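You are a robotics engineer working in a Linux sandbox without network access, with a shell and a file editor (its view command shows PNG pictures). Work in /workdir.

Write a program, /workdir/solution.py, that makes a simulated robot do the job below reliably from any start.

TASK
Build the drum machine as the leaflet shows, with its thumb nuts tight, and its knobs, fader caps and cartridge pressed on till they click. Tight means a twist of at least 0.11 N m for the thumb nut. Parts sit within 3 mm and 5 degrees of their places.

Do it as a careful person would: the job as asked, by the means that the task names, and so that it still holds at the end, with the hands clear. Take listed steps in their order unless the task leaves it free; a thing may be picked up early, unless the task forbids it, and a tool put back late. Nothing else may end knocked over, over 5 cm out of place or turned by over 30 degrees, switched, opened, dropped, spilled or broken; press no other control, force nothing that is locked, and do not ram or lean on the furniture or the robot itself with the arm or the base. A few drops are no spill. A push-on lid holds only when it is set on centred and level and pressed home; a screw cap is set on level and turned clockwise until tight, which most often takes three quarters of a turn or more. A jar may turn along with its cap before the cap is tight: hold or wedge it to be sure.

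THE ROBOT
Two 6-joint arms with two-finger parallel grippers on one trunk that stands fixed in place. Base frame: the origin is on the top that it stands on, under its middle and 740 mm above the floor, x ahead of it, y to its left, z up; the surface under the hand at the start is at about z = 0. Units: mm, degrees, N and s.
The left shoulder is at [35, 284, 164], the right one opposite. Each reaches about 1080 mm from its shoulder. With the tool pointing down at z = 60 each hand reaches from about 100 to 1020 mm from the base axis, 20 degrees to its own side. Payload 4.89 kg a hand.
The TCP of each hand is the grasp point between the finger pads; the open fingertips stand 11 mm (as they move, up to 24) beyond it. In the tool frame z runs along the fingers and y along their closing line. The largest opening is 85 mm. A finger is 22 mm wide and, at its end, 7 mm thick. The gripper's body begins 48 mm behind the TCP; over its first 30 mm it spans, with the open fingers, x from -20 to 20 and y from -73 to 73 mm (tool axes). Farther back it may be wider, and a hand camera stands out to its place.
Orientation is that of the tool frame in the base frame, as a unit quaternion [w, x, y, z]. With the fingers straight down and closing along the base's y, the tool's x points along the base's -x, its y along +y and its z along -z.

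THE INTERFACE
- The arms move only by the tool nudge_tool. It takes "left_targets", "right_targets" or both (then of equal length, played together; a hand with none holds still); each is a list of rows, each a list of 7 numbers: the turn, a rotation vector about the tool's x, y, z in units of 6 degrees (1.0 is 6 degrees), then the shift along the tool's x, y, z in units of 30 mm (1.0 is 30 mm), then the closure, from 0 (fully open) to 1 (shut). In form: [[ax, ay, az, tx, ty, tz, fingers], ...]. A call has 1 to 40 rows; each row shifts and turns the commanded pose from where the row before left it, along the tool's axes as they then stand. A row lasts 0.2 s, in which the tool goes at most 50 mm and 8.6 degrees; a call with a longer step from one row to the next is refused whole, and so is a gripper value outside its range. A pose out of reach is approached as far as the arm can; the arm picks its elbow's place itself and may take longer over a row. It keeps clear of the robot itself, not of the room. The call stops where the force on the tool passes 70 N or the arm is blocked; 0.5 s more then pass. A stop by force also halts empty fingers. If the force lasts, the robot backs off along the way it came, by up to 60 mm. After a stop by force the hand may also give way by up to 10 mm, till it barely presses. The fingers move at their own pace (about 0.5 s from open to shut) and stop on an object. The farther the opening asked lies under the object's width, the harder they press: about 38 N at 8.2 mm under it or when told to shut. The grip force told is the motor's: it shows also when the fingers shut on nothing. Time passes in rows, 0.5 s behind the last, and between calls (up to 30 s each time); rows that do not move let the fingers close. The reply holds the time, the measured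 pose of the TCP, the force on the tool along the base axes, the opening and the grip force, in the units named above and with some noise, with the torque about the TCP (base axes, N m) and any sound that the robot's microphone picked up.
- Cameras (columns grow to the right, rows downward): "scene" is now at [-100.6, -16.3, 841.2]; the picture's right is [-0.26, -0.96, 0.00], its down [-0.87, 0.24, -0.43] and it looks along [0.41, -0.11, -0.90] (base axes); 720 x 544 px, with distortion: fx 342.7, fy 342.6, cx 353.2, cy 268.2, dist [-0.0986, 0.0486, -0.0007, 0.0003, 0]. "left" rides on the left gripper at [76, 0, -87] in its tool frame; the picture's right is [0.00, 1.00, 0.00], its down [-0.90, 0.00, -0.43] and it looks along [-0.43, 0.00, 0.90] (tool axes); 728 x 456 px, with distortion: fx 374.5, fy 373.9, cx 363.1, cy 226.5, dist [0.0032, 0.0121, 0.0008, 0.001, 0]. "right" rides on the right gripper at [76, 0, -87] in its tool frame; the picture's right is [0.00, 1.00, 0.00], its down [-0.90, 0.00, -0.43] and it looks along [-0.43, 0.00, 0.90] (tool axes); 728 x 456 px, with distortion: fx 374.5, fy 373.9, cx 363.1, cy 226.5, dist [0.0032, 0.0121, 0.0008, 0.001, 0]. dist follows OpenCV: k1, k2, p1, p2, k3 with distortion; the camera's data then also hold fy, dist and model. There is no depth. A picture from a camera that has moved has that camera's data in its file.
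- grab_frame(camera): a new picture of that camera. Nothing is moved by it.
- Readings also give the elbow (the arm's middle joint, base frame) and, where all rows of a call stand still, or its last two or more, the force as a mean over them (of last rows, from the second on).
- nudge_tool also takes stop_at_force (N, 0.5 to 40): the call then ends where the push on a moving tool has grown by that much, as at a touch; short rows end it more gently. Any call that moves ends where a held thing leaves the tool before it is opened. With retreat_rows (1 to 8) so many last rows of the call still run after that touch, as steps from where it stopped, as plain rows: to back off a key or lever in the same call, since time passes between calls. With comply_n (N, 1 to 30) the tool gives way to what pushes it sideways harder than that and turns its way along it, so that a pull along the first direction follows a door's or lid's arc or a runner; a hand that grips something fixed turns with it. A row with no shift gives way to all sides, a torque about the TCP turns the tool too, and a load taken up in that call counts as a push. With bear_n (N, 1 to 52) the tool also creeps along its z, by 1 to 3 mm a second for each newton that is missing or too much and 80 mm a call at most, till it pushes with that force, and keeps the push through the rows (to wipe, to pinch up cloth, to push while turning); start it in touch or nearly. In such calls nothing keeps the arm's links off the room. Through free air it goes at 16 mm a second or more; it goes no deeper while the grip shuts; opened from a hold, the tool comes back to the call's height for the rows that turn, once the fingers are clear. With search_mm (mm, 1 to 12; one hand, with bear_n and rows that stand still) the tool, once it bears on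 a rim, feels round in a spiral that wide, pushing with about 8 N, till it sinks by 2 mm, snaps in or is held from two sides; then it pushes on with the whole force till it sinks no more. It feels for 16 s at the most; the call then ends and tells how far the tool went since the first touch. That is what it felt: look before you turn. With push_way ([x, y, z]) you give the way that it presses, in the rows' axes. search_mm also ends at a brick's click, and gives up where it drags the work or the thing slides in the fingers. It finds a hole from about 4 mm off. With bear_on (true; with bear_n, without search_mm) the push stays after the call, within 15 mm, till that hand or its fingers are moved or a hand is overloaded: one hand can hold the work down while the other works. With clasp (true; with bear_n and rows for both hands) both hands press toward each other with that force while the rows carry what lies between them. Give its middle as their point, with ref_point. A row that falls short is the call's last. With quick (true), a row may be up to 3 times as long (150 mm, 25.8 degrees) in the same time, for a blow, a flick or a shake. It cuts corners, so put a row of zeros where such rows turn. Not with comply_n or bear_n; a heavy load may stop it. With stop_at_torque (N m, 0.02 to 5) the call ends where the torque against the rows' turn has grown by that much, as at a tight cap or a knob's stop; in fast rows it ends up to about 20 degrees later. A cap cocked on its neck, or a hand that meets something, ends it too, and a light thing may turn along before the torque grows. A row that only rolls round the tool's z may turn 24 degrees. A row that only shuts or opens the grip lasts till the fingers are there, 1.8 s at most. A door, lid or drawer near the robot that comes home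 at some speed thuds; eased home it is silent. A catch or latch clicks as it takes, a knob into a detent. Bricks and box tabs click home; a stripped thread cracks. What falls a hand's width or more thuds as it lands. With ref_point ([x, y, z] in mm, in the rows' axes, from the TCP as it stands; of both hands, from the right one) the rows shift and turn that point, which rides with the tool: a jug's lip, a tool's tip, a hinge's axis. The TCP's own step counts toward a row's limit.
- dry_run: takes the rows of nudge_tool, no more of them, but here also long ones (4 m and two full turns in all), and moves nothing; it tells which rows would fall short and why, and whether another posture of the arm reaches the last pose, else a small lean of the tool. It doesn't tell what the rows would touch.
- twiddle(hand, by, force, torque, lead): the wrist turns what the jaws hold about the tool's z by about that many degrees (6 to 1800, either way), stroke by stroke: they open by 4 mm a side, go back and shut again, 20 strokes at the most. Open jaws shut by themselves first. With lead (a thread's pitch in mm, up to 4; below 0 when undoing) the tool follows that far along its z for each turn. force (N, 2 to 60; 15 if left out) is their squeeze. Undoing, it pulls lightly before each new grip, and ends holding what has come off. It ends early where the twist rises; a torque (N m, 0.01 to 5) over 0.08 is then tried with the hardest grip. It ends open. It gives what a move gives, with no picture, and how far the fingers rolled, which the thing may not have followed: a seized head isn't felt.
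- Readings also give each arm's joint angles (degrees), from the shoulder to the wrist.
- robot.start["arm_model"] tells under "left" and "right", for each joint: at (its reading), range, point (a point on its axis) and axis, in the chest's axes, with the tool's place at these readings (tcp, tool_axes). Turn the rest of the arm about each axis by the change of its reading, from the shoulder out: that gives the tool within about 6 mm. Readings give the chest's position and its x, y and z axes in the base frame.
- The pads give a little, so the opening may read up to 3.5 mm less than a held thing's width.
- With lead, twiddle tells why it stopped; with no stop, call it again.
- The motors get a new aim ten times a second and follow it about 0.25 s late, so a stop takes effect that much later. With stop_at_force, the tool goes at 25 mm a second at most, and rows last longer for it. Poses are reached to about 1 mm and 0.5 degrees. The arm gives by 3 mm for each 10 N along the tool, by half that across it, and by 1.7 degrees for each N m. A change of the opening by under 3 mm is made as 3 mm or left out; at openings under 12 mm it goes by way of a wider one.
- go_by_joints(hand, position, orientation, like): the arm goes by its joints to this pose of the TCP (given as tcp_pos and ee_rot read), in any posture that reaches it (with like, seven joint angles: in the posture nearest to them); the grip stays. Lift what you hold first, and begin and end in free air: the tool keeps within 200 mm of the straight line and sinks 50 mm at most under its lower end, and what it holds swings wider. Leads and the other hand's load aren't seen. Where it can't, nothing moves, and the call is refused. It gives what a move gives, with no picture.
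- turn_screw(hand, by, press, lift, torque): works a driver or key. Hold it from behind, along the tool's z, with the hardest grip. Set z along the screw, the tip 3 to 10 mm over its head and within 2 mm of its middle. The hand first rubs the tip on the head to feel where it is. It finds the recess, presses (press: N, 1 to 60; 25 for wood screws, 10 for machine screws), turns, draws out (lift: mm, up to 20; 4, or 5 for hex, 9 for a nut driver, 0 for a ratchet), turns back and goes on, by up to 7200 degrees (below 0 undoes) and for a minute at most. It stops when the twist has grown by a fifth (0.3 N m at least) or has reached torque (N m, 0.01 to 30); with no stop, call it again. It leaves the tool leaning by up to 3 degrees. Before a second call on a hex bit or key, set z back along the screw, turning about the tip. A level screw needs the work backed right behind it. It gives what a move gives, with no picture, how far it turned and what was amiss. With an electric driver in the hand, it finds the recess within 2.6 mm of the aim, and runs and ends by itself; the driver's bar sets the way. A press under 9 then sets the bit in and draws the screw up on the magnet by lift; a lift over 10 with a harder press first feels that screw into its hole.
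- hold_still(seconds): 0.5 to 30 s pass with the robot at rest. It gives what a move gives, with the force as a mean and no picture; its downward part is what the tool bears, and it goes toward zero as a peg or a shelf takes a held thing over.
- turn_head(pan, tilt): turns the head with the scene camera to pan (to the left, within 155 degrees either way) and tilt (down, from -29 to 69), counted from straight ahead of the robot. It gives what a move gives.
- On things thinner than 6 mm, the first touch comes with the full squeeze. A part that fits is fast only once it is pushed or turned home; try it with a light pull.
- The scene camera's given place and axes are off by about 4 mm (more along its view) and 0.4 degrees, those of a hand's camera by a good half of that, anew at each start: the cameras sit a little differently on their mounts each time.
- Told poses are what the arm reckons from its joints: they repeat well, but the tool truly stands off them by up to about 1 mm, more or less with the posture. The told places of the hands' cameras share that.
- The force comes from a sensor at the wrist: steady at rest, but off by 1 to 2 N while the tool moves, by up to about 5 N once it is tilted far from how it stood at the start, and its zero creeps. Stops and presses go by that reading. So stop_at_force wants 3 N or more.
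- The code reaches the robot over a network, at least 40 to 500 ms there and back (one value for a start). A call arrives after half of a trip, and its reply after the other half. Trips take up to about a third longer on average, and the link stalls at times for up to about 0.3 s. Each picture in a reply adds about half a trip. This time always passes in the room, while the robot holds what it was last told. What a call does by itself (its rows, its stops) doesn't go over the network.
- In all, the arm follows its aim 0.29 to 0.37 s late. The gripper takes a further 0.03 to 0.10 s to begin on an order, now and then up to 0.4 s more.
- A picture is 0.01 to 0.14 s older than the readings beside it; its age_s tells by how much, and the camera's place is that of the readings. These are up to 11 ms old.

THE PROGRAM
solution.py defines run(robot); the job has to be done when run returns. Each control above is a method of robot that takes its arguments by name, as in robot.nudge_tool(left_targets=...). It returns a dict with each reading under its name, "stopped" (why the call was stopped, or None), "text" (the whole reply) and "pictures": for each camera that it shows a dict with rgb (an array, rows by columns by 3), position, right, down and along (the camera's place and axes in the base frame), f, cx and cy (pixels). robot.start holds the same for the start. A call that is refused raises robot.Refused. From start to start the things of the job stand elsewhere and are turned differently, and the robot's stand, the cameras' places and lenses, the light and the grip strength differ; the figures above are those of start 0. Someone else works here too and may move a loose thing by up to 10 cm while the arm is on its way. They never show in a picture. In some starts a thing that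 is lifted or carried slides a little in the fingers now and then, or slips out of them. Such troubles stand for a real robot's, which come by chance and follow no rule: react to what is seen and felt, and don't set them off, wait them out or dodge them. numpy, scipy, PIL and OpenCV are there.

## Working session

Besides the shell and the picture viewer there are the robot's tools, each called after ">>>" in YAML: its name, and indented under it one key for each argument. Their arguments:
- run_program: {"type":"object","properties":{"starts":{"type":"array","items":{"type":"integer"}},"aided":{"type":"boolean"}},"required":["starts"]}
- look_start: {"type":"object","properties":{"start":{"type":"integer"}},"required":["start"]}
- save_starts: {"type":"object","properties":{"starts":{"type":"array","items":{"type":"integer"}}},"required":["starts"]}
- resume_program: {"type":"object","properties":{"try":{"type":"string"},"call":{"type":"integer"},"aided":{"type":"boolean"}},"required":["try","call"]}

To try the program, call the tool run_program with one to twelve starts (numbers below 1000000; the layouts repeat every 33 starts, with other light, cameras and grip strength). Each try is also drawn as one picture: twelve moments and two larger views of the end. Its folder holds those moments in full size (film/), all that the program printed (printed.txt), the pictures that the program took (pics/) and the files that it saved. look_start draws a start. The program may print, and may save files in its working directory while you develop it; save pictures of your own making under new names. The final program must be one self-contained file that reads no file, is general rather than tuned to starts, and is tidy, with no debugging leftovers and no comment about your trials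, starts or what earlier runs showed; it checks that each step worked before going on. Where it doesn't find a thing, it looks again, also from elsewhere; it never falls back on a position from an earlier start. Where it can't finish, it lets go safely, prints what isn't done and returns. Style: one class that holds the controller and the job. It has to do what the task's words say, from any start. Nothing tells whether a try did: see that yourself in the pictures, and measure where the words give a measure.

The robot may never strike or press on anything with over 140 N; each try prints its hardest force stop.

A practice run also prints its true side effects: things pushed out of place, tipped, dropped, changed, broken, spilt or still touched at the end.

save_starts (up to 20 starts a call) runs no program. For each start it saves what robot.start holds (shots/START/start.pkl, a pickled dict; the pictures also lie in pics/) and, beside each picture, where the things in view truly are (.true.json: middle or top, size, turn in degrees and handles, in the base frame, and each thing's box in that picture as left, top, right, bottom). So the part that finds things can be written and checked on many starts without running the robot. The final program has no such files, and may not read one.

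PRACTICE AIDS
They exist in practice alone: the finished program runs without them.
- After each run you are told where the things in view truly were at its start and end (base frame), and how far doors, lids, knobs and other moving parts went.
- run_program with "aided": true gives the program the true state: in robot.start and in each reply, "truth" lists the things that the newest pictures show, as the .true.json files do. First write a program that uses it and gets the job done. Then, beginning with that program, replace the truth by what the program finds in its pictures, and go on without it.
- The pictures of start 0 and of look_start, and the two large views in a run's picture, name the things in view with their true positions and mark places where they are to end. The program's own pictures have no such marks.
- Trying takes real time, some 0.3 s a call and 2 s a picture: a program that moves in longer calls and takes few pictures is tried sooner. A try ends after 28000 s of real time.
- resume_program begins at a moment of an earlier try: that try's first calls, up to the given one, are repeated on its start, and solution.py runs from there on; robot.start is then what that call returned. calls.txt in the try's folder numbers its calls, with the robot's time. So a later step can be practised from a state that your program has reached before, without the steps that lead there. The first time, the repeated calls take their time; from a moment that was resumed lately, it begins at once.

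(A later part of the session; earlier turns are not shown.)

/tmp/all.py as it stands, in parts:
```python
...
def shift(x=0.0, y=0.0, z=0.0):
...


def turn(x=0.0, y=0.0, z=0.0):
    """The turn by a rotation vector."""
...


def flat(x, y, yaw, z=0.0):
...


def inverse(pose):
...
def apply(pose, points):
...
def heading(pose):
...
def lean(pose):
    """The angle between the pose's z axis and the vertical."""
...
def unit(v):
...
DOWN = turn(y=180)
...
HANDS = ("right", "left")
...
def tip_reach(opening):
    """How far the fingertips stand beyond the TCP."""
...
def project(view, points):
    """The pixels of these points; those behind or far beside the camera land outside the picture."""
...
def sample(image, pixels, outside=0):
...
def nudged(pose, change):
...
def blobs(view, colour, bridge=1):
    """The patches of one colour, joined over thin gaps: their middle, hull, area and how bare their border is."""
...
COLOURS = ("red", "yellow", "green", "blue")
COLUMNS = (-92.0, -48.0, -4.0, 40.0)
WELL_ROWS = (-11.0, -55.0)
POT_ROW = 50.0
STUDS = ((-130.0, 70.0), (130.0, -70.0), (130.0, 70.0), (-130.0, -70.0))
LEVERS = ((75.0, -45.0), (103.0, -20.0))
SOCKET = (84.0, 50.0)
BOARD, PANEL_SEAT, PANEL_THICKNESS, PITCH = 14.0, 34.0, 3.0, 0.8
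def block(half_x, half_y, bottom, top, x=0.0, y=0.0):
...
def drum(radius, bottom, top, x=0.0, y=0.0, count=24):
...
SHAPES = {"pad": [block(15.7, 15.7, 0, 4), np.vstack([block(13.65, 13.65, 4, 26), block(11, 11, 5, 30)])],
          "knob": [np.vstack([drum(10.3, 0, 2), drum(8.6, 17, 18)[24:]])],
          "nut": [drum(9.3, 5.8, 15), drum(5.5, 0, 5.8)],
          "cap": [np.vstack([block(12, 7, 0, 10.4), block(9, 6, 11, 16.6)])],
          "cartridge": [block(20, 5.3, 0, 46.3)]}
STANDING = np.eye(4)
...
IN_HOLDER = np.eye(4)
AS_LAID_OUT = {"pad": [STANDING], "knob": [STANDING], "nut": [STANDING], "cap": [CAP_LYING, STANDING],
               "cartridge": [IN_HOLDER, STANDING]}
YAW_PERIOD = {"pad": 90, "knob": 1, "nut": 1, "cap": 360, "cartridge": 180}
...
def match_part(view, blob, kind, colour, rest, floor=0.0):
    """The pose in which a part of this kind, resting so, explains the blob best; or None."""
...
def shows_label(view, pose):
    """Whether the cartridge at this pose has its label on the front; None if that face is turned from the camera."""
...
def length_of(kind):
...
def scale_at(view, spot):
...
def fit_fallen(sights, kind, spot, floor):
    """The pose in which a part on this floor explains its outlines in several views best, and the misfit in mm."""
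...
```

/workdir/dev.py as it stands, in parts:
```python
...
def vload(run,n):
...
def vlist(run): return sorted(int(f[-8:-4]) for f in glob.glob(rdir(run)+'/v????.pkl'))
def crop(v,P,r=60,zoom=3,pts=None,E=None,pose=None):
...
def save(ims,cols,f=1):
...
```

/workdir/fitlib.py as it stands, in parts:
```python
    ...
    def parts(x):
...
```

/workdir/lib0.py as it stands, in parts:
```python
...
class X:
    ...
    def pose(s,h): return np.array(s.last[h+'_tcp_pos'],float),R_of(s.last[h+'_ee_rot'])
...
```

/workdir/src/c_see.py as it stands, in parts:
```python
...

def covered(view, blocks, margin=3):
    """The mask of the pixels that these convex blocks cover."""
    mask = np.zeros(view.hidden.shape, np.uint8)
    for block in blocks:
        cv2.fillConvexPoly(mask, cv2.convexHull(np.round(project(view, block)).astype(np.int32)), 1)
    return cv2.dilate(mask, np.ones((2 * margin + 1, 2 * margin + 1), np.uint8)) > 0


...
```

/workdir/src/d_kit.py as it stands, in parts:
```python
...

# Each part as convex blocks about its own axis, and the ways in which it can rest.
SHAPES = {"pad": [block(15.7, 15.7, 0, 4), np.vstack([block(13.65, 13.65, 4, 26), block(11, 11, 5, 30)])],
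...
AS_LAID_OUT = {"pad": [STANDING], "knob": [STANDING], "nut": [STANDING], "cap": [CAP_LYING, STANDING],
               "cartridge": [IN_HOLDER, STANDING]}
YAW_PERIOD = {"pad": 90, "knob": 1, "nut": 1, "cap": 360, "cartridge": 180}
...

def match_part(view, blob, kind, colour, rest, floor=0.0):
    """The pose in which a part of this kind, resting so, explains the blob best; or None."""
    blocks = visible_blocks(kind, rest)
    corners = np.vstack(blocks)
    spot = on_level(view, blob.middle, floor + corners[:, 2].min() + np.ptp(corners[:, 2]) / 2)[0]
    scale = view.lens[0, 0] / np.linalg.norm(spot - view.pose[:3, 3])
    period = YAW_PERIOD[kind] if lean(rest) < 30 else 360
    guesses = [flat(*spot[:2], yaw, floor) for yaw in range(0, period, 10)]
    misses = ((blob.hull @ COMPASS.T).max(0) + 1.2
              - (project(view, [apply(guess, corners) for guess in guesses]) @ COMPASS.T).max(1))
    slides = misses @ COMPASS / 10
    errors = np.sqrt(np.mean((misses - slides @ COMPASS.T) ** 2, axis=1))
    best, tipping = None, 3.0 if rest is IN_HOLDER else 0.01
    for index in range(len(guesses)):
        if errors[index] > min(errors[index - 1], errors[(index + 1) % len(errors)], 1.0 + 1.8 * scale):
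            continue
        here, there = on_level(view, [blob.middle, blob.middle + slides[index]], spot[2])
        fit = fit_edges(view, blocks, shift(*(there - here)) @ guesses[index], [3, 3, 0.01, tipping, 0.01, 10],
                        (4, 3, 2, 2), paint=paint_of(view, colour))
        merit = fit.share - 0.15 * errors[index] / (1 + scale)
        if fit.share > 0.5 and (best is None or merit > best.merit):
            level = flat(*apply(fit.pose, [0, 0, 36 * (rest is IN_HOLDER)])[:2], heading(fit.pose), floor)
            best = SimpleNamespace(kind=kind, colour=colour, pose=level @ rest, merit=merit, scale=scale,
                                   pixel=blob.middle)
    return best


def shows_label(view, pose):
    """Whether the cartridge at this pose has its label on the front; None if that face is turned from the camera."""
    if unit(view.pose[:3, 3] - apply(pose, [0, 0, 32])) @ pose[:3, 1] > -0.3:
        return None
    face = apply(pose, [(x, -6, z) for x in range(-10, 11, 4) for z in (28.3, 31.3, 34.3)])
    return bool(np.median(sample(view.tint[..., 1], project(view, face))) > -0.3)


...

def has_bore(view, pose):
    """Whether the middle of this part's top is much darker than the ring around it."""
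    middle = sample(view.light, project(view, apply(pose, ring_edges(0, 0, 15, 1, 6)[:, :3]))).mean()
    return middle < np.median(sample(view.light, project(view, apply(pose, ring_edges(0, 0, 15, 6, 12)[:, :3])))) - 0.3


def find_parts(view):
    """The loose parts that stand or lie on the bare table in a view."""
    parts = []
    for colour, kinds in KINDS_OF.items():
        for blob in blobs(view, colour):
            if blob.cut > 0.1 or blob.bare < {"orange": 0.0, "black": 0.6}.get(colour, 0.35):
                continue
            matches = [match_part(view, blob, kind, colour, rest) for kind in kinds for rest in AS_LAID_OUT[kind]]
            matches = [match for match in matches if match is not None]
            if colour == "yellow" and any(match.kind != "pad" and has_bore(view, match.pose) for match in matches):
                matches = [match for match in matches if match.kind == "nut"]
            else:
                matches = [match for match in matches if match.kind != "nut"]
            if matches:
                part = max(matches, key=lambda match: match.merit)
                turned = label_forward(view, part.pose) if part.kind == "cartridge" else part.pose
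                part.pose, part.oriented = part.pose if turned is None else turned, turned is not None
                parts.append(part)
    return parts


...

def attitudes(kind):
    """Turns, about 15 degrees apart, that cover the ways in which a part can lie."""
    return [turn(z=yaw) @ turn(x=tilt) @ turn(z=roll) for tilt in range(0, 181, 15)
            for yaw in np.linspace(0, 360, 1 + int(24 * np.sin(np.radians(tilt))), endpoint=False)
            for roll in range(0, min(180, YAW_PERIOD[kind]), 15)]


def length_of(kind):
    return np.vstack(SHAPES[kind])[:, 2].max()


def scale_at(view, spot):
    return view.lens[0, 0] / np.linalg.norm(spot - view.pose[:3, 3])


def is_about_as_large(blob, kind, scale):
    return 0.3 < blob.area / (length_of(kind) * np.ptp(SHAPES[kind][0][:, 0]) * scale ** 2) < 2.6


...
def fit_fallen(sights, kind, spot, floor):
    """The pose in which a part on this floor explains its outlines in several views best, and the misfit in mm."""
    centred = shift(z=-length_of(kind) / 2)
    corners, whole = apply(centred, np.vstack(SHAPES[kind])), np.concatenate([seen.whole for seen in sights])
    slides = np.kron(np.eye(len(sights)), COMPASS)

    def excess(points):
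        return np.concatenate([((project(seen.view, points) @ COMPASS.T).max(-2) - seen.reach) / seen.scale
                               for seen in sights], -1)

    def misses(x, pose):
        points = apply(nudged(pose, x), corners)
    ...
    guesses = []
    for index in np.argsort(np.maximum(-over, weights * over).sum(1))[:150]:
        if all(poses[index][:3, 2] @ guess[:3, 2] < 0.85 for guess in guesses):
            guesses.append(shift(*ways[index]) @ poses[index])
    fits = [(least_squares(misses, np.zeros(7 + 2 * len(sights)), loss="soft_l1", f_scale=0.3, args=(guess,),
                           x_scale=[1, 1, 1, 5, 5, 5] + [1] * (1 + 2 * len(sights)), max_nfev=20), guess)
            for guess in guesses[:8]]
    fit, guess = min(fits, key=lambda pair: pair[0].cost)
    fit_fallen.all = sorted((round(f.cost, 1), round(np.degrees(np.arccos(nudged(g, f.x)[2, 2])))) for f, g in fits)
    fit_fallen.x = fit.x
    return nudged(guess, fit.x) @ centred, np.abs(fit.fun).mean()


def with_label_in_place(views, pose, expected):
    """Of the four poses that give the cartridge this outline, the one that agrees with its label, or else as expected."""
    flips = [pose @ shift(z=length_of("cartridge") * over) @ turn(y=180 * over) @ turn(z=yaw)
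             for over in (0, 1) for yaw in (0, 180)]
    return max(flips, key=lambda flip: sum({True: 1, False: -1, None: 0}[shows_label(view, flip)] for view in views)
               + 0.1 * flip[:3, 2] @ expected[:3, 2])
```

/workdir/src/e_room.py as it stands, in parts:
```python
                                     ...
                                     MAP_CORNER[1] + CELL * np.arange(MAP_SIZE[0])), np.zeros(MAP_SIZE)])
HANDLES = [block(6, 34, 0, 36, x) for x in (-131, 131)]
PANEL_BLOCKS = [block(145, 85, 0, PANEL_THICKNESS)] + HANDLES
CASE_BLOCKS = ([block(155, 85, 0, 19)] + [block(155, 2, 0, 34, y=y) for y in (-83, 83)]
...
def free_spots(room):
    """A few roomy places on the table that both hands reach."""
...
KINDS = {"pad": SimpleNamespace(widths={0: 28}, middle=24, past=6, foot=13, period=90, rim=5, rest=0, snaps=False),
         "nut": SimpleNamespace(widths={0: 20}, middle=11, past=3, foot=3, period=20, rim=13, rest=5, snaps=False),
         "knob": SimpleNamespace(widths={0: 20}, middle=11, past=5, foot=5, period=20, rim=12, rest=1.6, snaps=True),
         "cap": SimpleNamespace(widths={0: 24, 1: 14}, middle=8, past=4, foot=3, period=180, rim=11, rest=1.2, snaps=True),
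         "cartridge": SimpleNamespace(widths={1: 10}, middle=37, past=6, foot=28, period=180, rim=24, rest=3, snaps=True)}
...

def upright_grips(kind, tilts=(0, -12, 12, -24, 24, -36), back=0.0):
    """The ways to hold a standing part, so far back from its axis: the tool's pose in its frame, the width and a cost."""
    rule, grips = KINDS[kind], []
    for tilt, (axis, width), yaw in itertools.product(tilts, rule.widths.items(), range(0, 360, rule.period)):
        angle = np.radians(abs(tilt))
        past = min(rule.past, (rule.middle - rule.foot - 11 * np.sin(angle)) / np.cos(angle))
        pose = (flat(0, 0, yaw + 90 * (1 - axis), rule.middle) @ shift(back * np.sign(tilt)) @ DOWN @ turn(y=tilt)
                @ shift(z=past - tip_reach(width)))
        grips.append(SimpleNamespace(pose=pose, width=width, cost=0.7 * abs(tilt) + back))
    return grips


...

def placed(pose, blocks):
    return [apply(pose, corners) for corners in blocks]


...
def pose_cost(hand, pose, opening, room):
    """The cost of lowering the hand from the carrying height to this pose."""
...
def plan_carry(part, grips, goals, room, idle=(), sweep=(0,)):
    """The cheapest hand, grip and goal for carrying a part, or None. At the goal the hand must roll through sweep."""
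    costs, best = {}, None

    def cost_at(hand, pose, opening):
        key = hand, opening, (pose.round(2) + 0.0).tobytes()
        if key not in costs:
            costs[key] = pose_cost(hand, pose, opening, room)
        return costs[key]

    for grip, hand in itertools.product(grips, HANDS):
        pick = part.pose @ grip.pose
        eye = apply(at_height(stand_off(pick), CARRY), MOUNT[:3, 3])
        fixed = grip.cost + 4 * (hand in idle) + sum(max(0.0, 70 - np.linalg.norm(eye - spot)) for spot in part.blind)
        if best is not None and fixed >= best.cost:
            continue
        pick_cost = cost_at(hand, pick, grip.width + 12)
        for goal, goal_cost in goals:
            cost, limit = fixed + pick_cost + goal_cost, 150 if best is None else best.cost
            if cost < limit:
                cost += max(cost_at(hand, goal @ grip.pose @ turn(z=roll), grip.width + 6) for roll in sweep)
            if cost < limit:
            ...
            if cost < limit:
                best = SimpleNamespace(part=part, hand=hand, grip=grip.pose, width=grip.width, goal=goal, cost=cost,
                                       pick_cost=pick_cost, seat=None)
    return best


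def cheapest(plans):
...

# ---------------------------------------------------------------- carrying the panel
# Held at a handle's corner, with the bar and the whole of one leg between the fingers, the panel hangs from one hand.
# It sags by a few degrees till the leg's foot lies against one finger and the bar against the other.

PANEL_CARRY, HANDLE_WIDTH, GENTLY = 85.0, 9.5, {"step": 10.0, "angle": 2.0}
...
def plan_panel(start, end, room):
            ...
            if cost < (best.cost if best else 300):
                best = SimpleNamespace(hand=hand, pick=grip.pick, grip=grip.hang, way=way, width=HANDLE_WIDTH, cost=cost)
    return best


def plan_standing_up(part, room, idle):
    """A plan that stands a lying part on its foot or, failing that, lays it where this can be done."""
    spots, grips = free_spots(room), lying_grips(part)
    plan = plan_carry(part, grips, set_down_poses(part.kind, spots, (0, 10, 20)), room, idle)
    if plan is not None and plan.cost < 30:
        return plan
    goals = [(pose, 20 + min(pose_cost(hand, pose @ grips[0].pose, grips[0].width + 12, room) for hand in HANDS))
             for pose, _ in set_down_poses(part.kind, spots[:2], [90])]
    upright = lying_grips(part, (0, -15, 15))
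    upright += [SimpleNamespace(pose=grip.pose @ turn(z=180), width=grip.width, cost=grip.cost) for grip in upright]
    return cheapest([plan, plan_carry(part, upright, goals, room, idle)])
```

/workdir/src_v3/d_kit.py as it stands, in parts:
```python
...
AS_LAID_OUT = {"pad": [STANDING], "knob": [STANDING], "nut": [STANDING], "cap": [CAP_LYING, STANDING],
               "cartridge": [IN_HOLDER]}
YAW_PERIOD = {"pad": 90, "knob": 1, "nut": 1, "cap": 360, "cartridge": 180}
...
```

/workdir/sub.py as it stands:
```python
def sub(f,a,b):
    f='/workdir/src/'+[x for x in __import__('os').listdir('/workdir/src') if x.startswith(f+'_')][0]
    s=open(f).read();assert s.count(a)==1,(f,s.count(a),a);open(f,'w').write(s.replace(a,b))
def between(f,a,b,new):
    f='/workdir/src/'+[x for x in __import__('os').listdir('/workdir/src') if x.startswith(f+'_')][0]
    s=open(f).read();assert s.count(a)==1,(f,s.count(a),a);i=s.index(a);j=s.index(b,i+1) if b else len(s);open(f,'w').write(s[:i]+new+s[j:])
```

View /workdir/view/a.png

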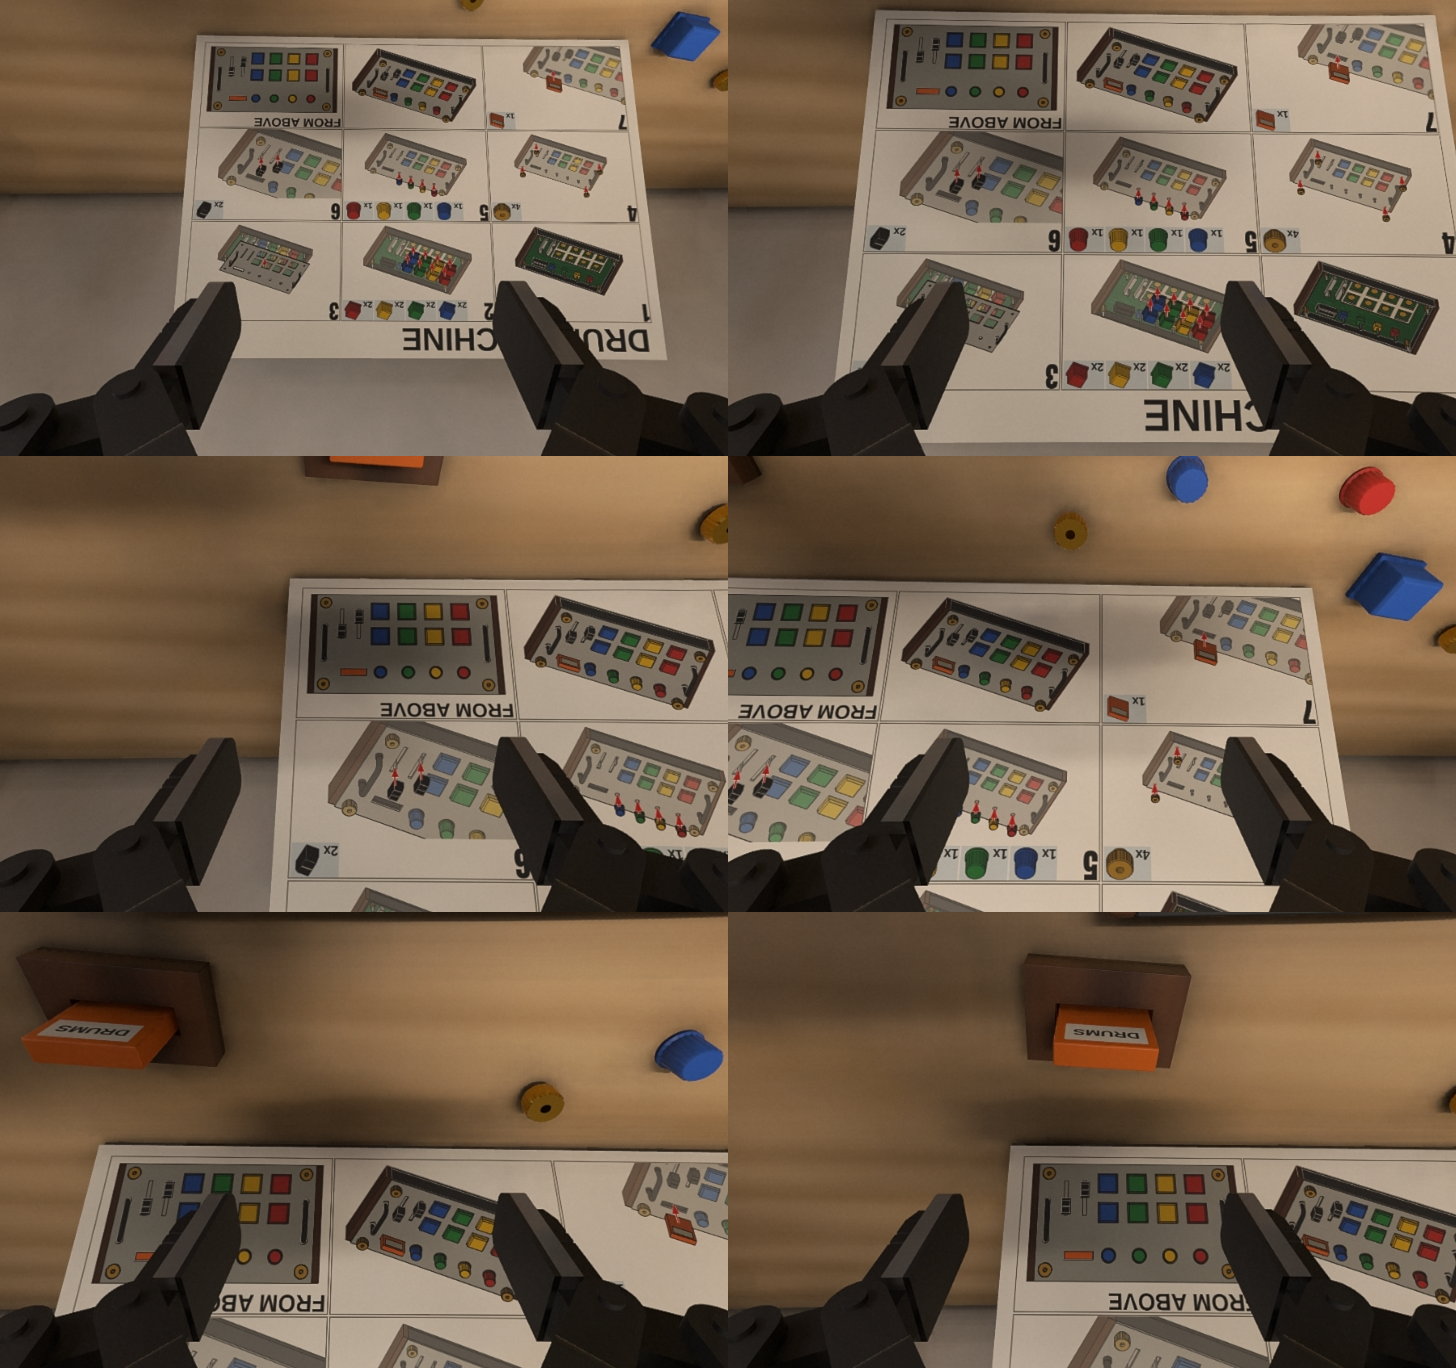

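```bash
cd /workdir && cat > s1.py <<'E'
from dev import *
import collections,os
C=collections.Counter();ims=[]
for d in sorted(glob.glob('runs/03[23]_*')):
    run=os.path.basename(d)
    for n in vlist(run)[:22]:
        v=vload(run,n)
        for b in blobs(v,'orange'):
            if b.cut>.1: continue
            m=[match_part(v,b,'cartridge','orange',r) for r in AS_LAID_OUT['cartridge']]
            C['rest',tuple(x is not None and x.merit>.45 for x in m), m[0] is not None and (m[1] is None or m[0].merit>m[1].merit)]+=1
            if m[0] is None: continue
            for f in (m[0].pose,m[0].pose@turn(z=180)):
                s=shows_label(v,f)
                if s is not None:
                    side='robot side' if f[0,1]>0 else 'far side';C[side,s]+=1
                    if side=='far side' and len(ims)<8: ims.append(crop(v,apply(f,[0,0,25]),50,2))
print(C)
if ims: save(ims,8)
E
python3 s1.py
```

```text
Counter({('rest', (False, False), False): 391, ('robot side', True): 35, ('rest', (np.True_, False), True): 33, ('rest', (np.True_, np.True_), np.True_): 13, ('robot side', False): 10, ('rest', (np.True_, np.True_), np.False_): 5, ('rest', (np.False_, False), True): 4, ('rest', (False, np.True_), False): 1, ('far side', True): 1})
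```

View /workdir/view/a.png

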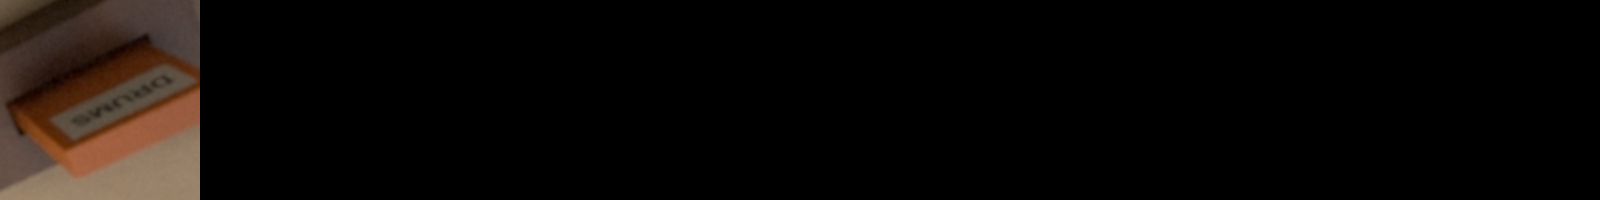

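```bash
cd /workdir; cat > s1.py <<'E'
from dev import *
import collections,os
for d in sorted(glob.glob('runs/03[23]_*')):
    run=os.path.basename(d);L=vlist(run)
    for n in L[:14]+L[-4:]:
        v=vload(run,n)
        for b in blobs(v,'orange'):
            if b.cut>.1: continue
            m=[match_part(v,b,'cartridge','orange',r) for r in AS_LAID_OUT['cartridge']]
            if m[1] is not None and m[1].merit>.4 or (m[0] and b.bare>.6): print(run,n,'bare %.2f sc %.1f'%(b.bare,(m[0] or m[1]).scale),[x and round(float(x.merit),2) for x in m],m[0] and m[1] and (m[0].pose-m[1].pose)[:2,3])
E
python3 s1.py
```

```text
032_start13 5 bare 0.26 sc 0.9 [0.71, 0.73] [-1.64  2.68]
032_start14 5 bare 0.36 sc 0.9 [0.74, 0.67] [-2.68  2.12]
032_start14 473 bare 0.18 sc 1.8 [0.68, 0.64] [-0.13 -0.15]
032_start15 5 bare 0.39 sc 0.9 [0.82, 0.69] [-2.3  -1.22]
032_start15 470 bare 0.16 sc 1.8 [0.79, 0.69] [-0.17 -0.14]
032_start16 5 bare 0.21 sc 0.9 [0.64, 0.63] [-1.6 -2.1]
032_start16 496 bare 0.14 sc 1.8 [0.85, 0.65] [-1.62 -3.15]
032_start18 5 bare 0.45 sc 0.9 [None, 0.54] None
032_start18 483 bare 0.14 sc 1.8 [0.66, 0.62] [-0.01  0.04]
032_start19 5 bare 0.33 sc 0.9 [0.77, 0.63] [-2.66  0.68]
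032_start19 498 bare 0.16 sc 1.8 [0.74, 0.72] [0.03 0.01]
032_start20 5 bare 0.39 sc 0.9 [0.68, 0.68] [-1.6  -0.83]
032_start20 524 bare 0.32 sc 1.8 [0.85, 0.76] [-0.15 -0.06]
032_start21 5 bare 0.36 sc 0.9 [0.81, 0.83] [-1.73 -0.69]
032_start21 492 bare 0.18 sc 1.8 [0.69, 0.66] [0.   0.04]
033_start13 5 bare 0.28 sc 0.9 [0.68, 0.69] [-1.57  2.24]
033_start13 525 bare 0.15 sc 1.8 [0.73, 0.71] [-0.1   0.11]
033_start22 5 bare 0.33 sc 0.9 [0.84, 0.67] [-2.51  1.75]
033_start22 526 bare 0.16 sc 1.8 [0.71, 0.58] [-0.04 -0.13]
033_start23 5 bare 0.41 sc 0.9 [0.85, 0.67] [-3.01  1.61]
033_start24 5 bare 0.41 sc 0.9 [0.78, 0.64] [-2.02 -1.7 ]
033_start24 13 bare 0.45 sc 0.7 [0.59, 0.45] [-2.96  7.39]
033_start24 21 bare 0.48 sc 1.2 [0.82, 0.46] [-0.84  0.29]
033_start24 44 bare 0.27 sc 0.9 [0.67, 0.73] [-1.27  2.4 ]
033_start25 5 bare 0.38 sc 0.9 [0.83, 0.51] [-2.85 -1.53]
033_start25 488 bare 0.13 sc 1.8 [0.77, 0.55] [-0.17 -0.24]
033_start26 5 bare 0.45 sc 0.9 [0.69, 0.66] [-1.77  3.31]
033_start26 491 bare 0.15 sc 1.8 [0.71, 0.66] [-0.14  0.16]
033_start27 5 bare 0.42 sc 0.9 [0.86, 0.68] [-1.95 -1.  ]
033_start27 475 bare 0.15 sc 1.8 [0.83, 0.65] [ 0.1  -0.15]
033_start28 5 bare 0.41 sc 0.9 [0.77, 0.74] [-1.71 -2.32]
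033_start28 482 bare 0.13 sc 1.7 [0.77, 0.6] [0.04 0.14]
```

```bash
cd /workdir && cat > s1.py <<'E'
from sub import *
# ---- kit
sub('d','"cartridge": [IN_HOLDER, STANDING]}','"cartridge": [IN_HOLDER]}')
between('d','def shows_label','def has_bore','')
sub('d','''            matches = [match_part(view, blob, kind, colour, rest) for kind in kinds for rest in AS_LAID_OUT[kind]]
''','''            matches = [match_part(view, blob, kind, colour, rest) for kind in kinds
                       for rest in ([STANDING] if kind == "cartridge" and blob.bare > 0.6 else AS_LAID_OUT[kind])]
''')
between('d','''                part = max(matches, key=lambda match: match.merit)
''','    return parts','''                parts.append(max(matches, key=lambda match: match.merit))
''')
sub('d','def match_part(view, blob, kind, colour, rest, floor=0.0):','def match_part(view, blob, kind, colour, rest):')
sub('d','blob.middle, floor + corners[:, 2].min() +','blob.middle, corners[:, 2].min() +')
sub('d','''    scale = view.lens[0, 0] / np.linalg.norm(spot - view.pose[:3, 3])
    period''','''    scale = scale_at(view, spot)
    period''')
sub('d','flat(*spot[:2], yaw, floor) for yaw in range(0, period, 10)','flat(*spot[:2], yaw) for yaw in range(0, period, 10)')
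sub('d','heading(fit.pose), floor)','heading(fit.pose))')
between('d','def scale_at','def is_about','')
sub('c','def covered(','''def scale_at(view, spot):
    """Pixels to the mm at this spot."""
    return view.lens[0, 0] / np.linalg.norm(spot - view.pose[:3, 3])


def covered(''')
between('d','def with_label_in_place',None,'''def label_up(views, pose):
    """The cartridge's pose with its top at the end where the label is, which shows on both broad faces."""
    def paleness(pose):
        faces = [(view, apply(pose, [(x, 5.3 * side, z) for x in range(-10, 11, 4) for z in (30, 34, 38)]))
                 for view in views for side in (-1, 1)
                 if side * unit(view.pose[:3, 3] - pose[:3, 3]) @ pose[:3, 1] > 0.25]
        return sum(np.median(sample(view.tint[..., 1], project(view, face))) for view, face in faces)

    return max((pose, pose @ shift(z=length_of("cartridge")) @ turn(y=180)), key=paleness)
''')
sub('d','''    fit_fallen.all = sorted((round(f.cost, 1), round(np.degrees(np.arccos(nudged(g, f.x)[2, 2])))) for f, g in fits)
    fit_fallen.x = fit.x
    return nudged(guess, fit.x) @ centred, np.abs(fit.fun).mean()
''','''    pose = nudged(guess, fit.x) @ centred
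    return label_up([seen.view for seen in sights], pose) if kind == "cartridge" else pose, np.abs(fit.fun).mean()
''')
sub('d','''# Each part as convex''','''# Where the case and the panel have the colours of parts.
CASE_MARKS = {colour: [block(8, 8, BOARD, 28, x, POT_ROW)] for x, colour in zip(COLUMNS, COLOURS)}
CASE_MARKS["yellow"] += ([drum(9, BOARD, BOARD, x, y) for x in COLUMNS for y in WELL_ROWS]
                         + [drum(6, BOARD, PANEL_SEAT, x, y) for x, y in STUDS])
HANDLES = [block(6, 34, 0, 36, x) for x in (-131, 131)]
PANEL_MARKS = {colour: [drum(16, 3, 3, x, POT_ROW), block(18, 2, 3, 3, x, 10)] for x, colour in zip(COLUMNS, COLOURS)}
PANEL_MARKS["black"] = HANDLES + [block(22, 6, 3, 3, *SOCKET)] + [block(2.6, 26, 3, 3, x, -32) for x, _ in LEVERS]

# Each part as convex''')
sub('e','HANDLES = [block(6, 34, 0, 36, x) for x in (-131, 131)]\n','')
sub('d','def attitudes','''def corners_of(kind, pose=STANDING):
    return apply(pose, np.vstack(SHAPES[kind]))


def attitudes''')
sub('d','return np.vstack(SHAPES[kind])[:, 2].max()','return corners_of(kind)[:, 2].max()')
sub('d','apply(centred, np.vstack(SHAPES[kind]))','corners_of(kind, centred)')
# ---- room
between('e','def upright_grips','def placed','''def grip_at(pose, width, cost, play=4):
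    """A way to hold a part: the tool's pose in its frame, its width there, a cost, and by how much it may be narrower."""
    return SimpleNamespace(pose=pose, width=width, cost=cost, play=play)


def upright_grips(kind, tilts=(0, -12, 12, -24, 24, -36), back=0.0):
    """The ways to hold a standing part, so far back from its axis."""
    rule, grips = KINDS[kind], []
    for tilt, (axis, width), yaw in itertools.product(tilts, rule.widths.items(), range(0, 360, rule.period)):
        angle = np.radians(abs(tilt))
        past = min(rule.past, (rule.middle - rule.foot - 11 * np.sin(angle)) / np.cos(angle))
        pose = (flat(0, 0, yaw + 90 * (1 - axis), rule.middle) @ shift(back * np.sign(tilt)) @ DOWN @ turn(y=tilt)
                @ shift(z=past - tip_reach(width)))
        grips.append(grip_at(pose, width, 0.7 * abs(tilt) + back))
    return grips


def tumbled_grips(part):
    """The ways to hold a part that does not stand on its foot, with the fingers closing level and across its axis."""
    kind, grips = part.kind, []
    floor, level = corners_of(kind, part.pose)[:, 2].min(), np.degrees(np.arctan2(-part.pose[2, 0], part.pose[2, 1]))
    for yaw in (level + np.arange(0, 360, 60) if YAW_PERIOD[kind] == 1 else range(0, 360, 90)):
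        frame = flat(0, 0, yaw + 90, max(11, KINDS[kind].middle - 6)) @ DOWN
        x, y, z, height = (part.pose @ frame)[2]
        width = round(np.ptp(corners_of(kind) @ frame[:3, 1]))
        for slant in (0, -15, 15, -25, 25) if abs(y) < 0.4 else ():
            pose = frame @ turn(y=np.degrees(np.arctan2(-x, -z)) + slant)
            angle = np.radians(lean(part.pose @ pose))
            past = min(5.0, (height - floor - 2 - 11 * np.sin(angle)) / np.cos(angle))
            grips.append(grip_at(pose @ shift(z=past - tip_reach(width)), width, 0.2 * abs(slant) + 30 * abs(y), 6))
    return grips


def rough_grips(part):
    """The ways to take a part from above just as it lies, across whatever it offers."""
    grips = []
    for yaw, back in itertools.product(range(0, 360, 15), (0, -5, 5)):
        frame = inverse(part.pose) @ turn(z=yaw) @ DOWN
        corners = corners_of(part.kind, inverse(frame))
        (x, y, z), width = (corners.max(0) + corners.min(0)) / 2, round(np.ptp(corners[:, 1]))
        pose = frame @ shift(x + back, y, min(z + 6, corners[:, 2].max() - 2) - tip_reach(width))
        grips.append(grip_at(pose, width, width + abs(back), width / 2))
    return grips


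def set_down_poses(kind, spots, attitude=STANDING, cost=0.0):
    """Poses on the table in which a part has this attitude, each with the cost."""
    low = corners_of(kind, attitude)[:, 2].min()
    return [(flat(*spot, yaw, -low) @ attitude, cost) for spot in spots for yaw in range(0, 360, 30)]


def tipped_poses(kind, spots, grip, tips):
    """Poses on the table, tipped by these angles about the line along which the fingers close."""
    return [(pose, cost) for tip in tips
            for pose, cost in set_down_poses(kind, spots, turn(*tip * grip[:3, 1]), 0.4 * abs(tip))
            if (pose @ grip)[2, 2] < -0.2]


''')
sub('e','width=grip.width, goal=goal, cost=cost,\n                                       pick_cost=pick_cost, seat=None)','width=grip.width, play=grip.play,\n                                       goal=goal, cost=cost, pick_cost=pick_cost, seat=None)')
sub('e','''way=way, width=HANDLE_WIDTH, cost=cost)''','''way=way, width=HANDLE_WIDTH, play=4,
                                       cost=cost)''')
between('e','\n\ndef plan_standing_up',None,'')
sub('e','''

# ---------------------------------------------------------------- carrying the panel''','''

def plan_standing_up(part, room, idle):
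    """A plan that stands a part on a free spot or, failing that, lays it where this can be done; or None."""
    kind, spots = part.kind, free_spots(room)

    def with_onward_cost(goals, grip):
        onward = [SimpleNamespace(kind=kind, pose=pose) for pose, _ in goals]
        return [(lying.pose, 20 + min(pose_cost(hand, lying.pose @ twin.pose, twin.width + 12, room)
                                      for twin in tumbled_grips(lying) if is_slanted_to_top(twin) for hand in HANDS))
                for lying in onward]

    if part.pose[2, 2] > 0.96:
        plans = [plan_carry(part, upright_grips(kind), set_down_poses(kind, spots), room, idle)]
    else:
        grips = tumbled_grips(part)
        plans = [plan_carry(part, [grip], tipped_poses(kind, spots, grip.pose, (0, -10, 10, -20, 20)), room, idle)
                 for grip in grips]
    return cheapest(plans)


# ---------------------------------------------------------------- carrying the panel''')
E
python3 s1.py; tail -c 400 src/e_room.py
```

```text
y in ways:
            if ends + cost >= (best.cost if best else 300):
                break
            cost += ends + panel_way_cost(hand, grip.hang, way, room)
            if cost < (best.cost if best else 300):
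                best = SimpleNamespace(hand=hand, pick=grip.pick, grip=grip.hang, way=way, width=HANDLE_WIDTH, play=4,
                                       cost=cost)
    return best
```

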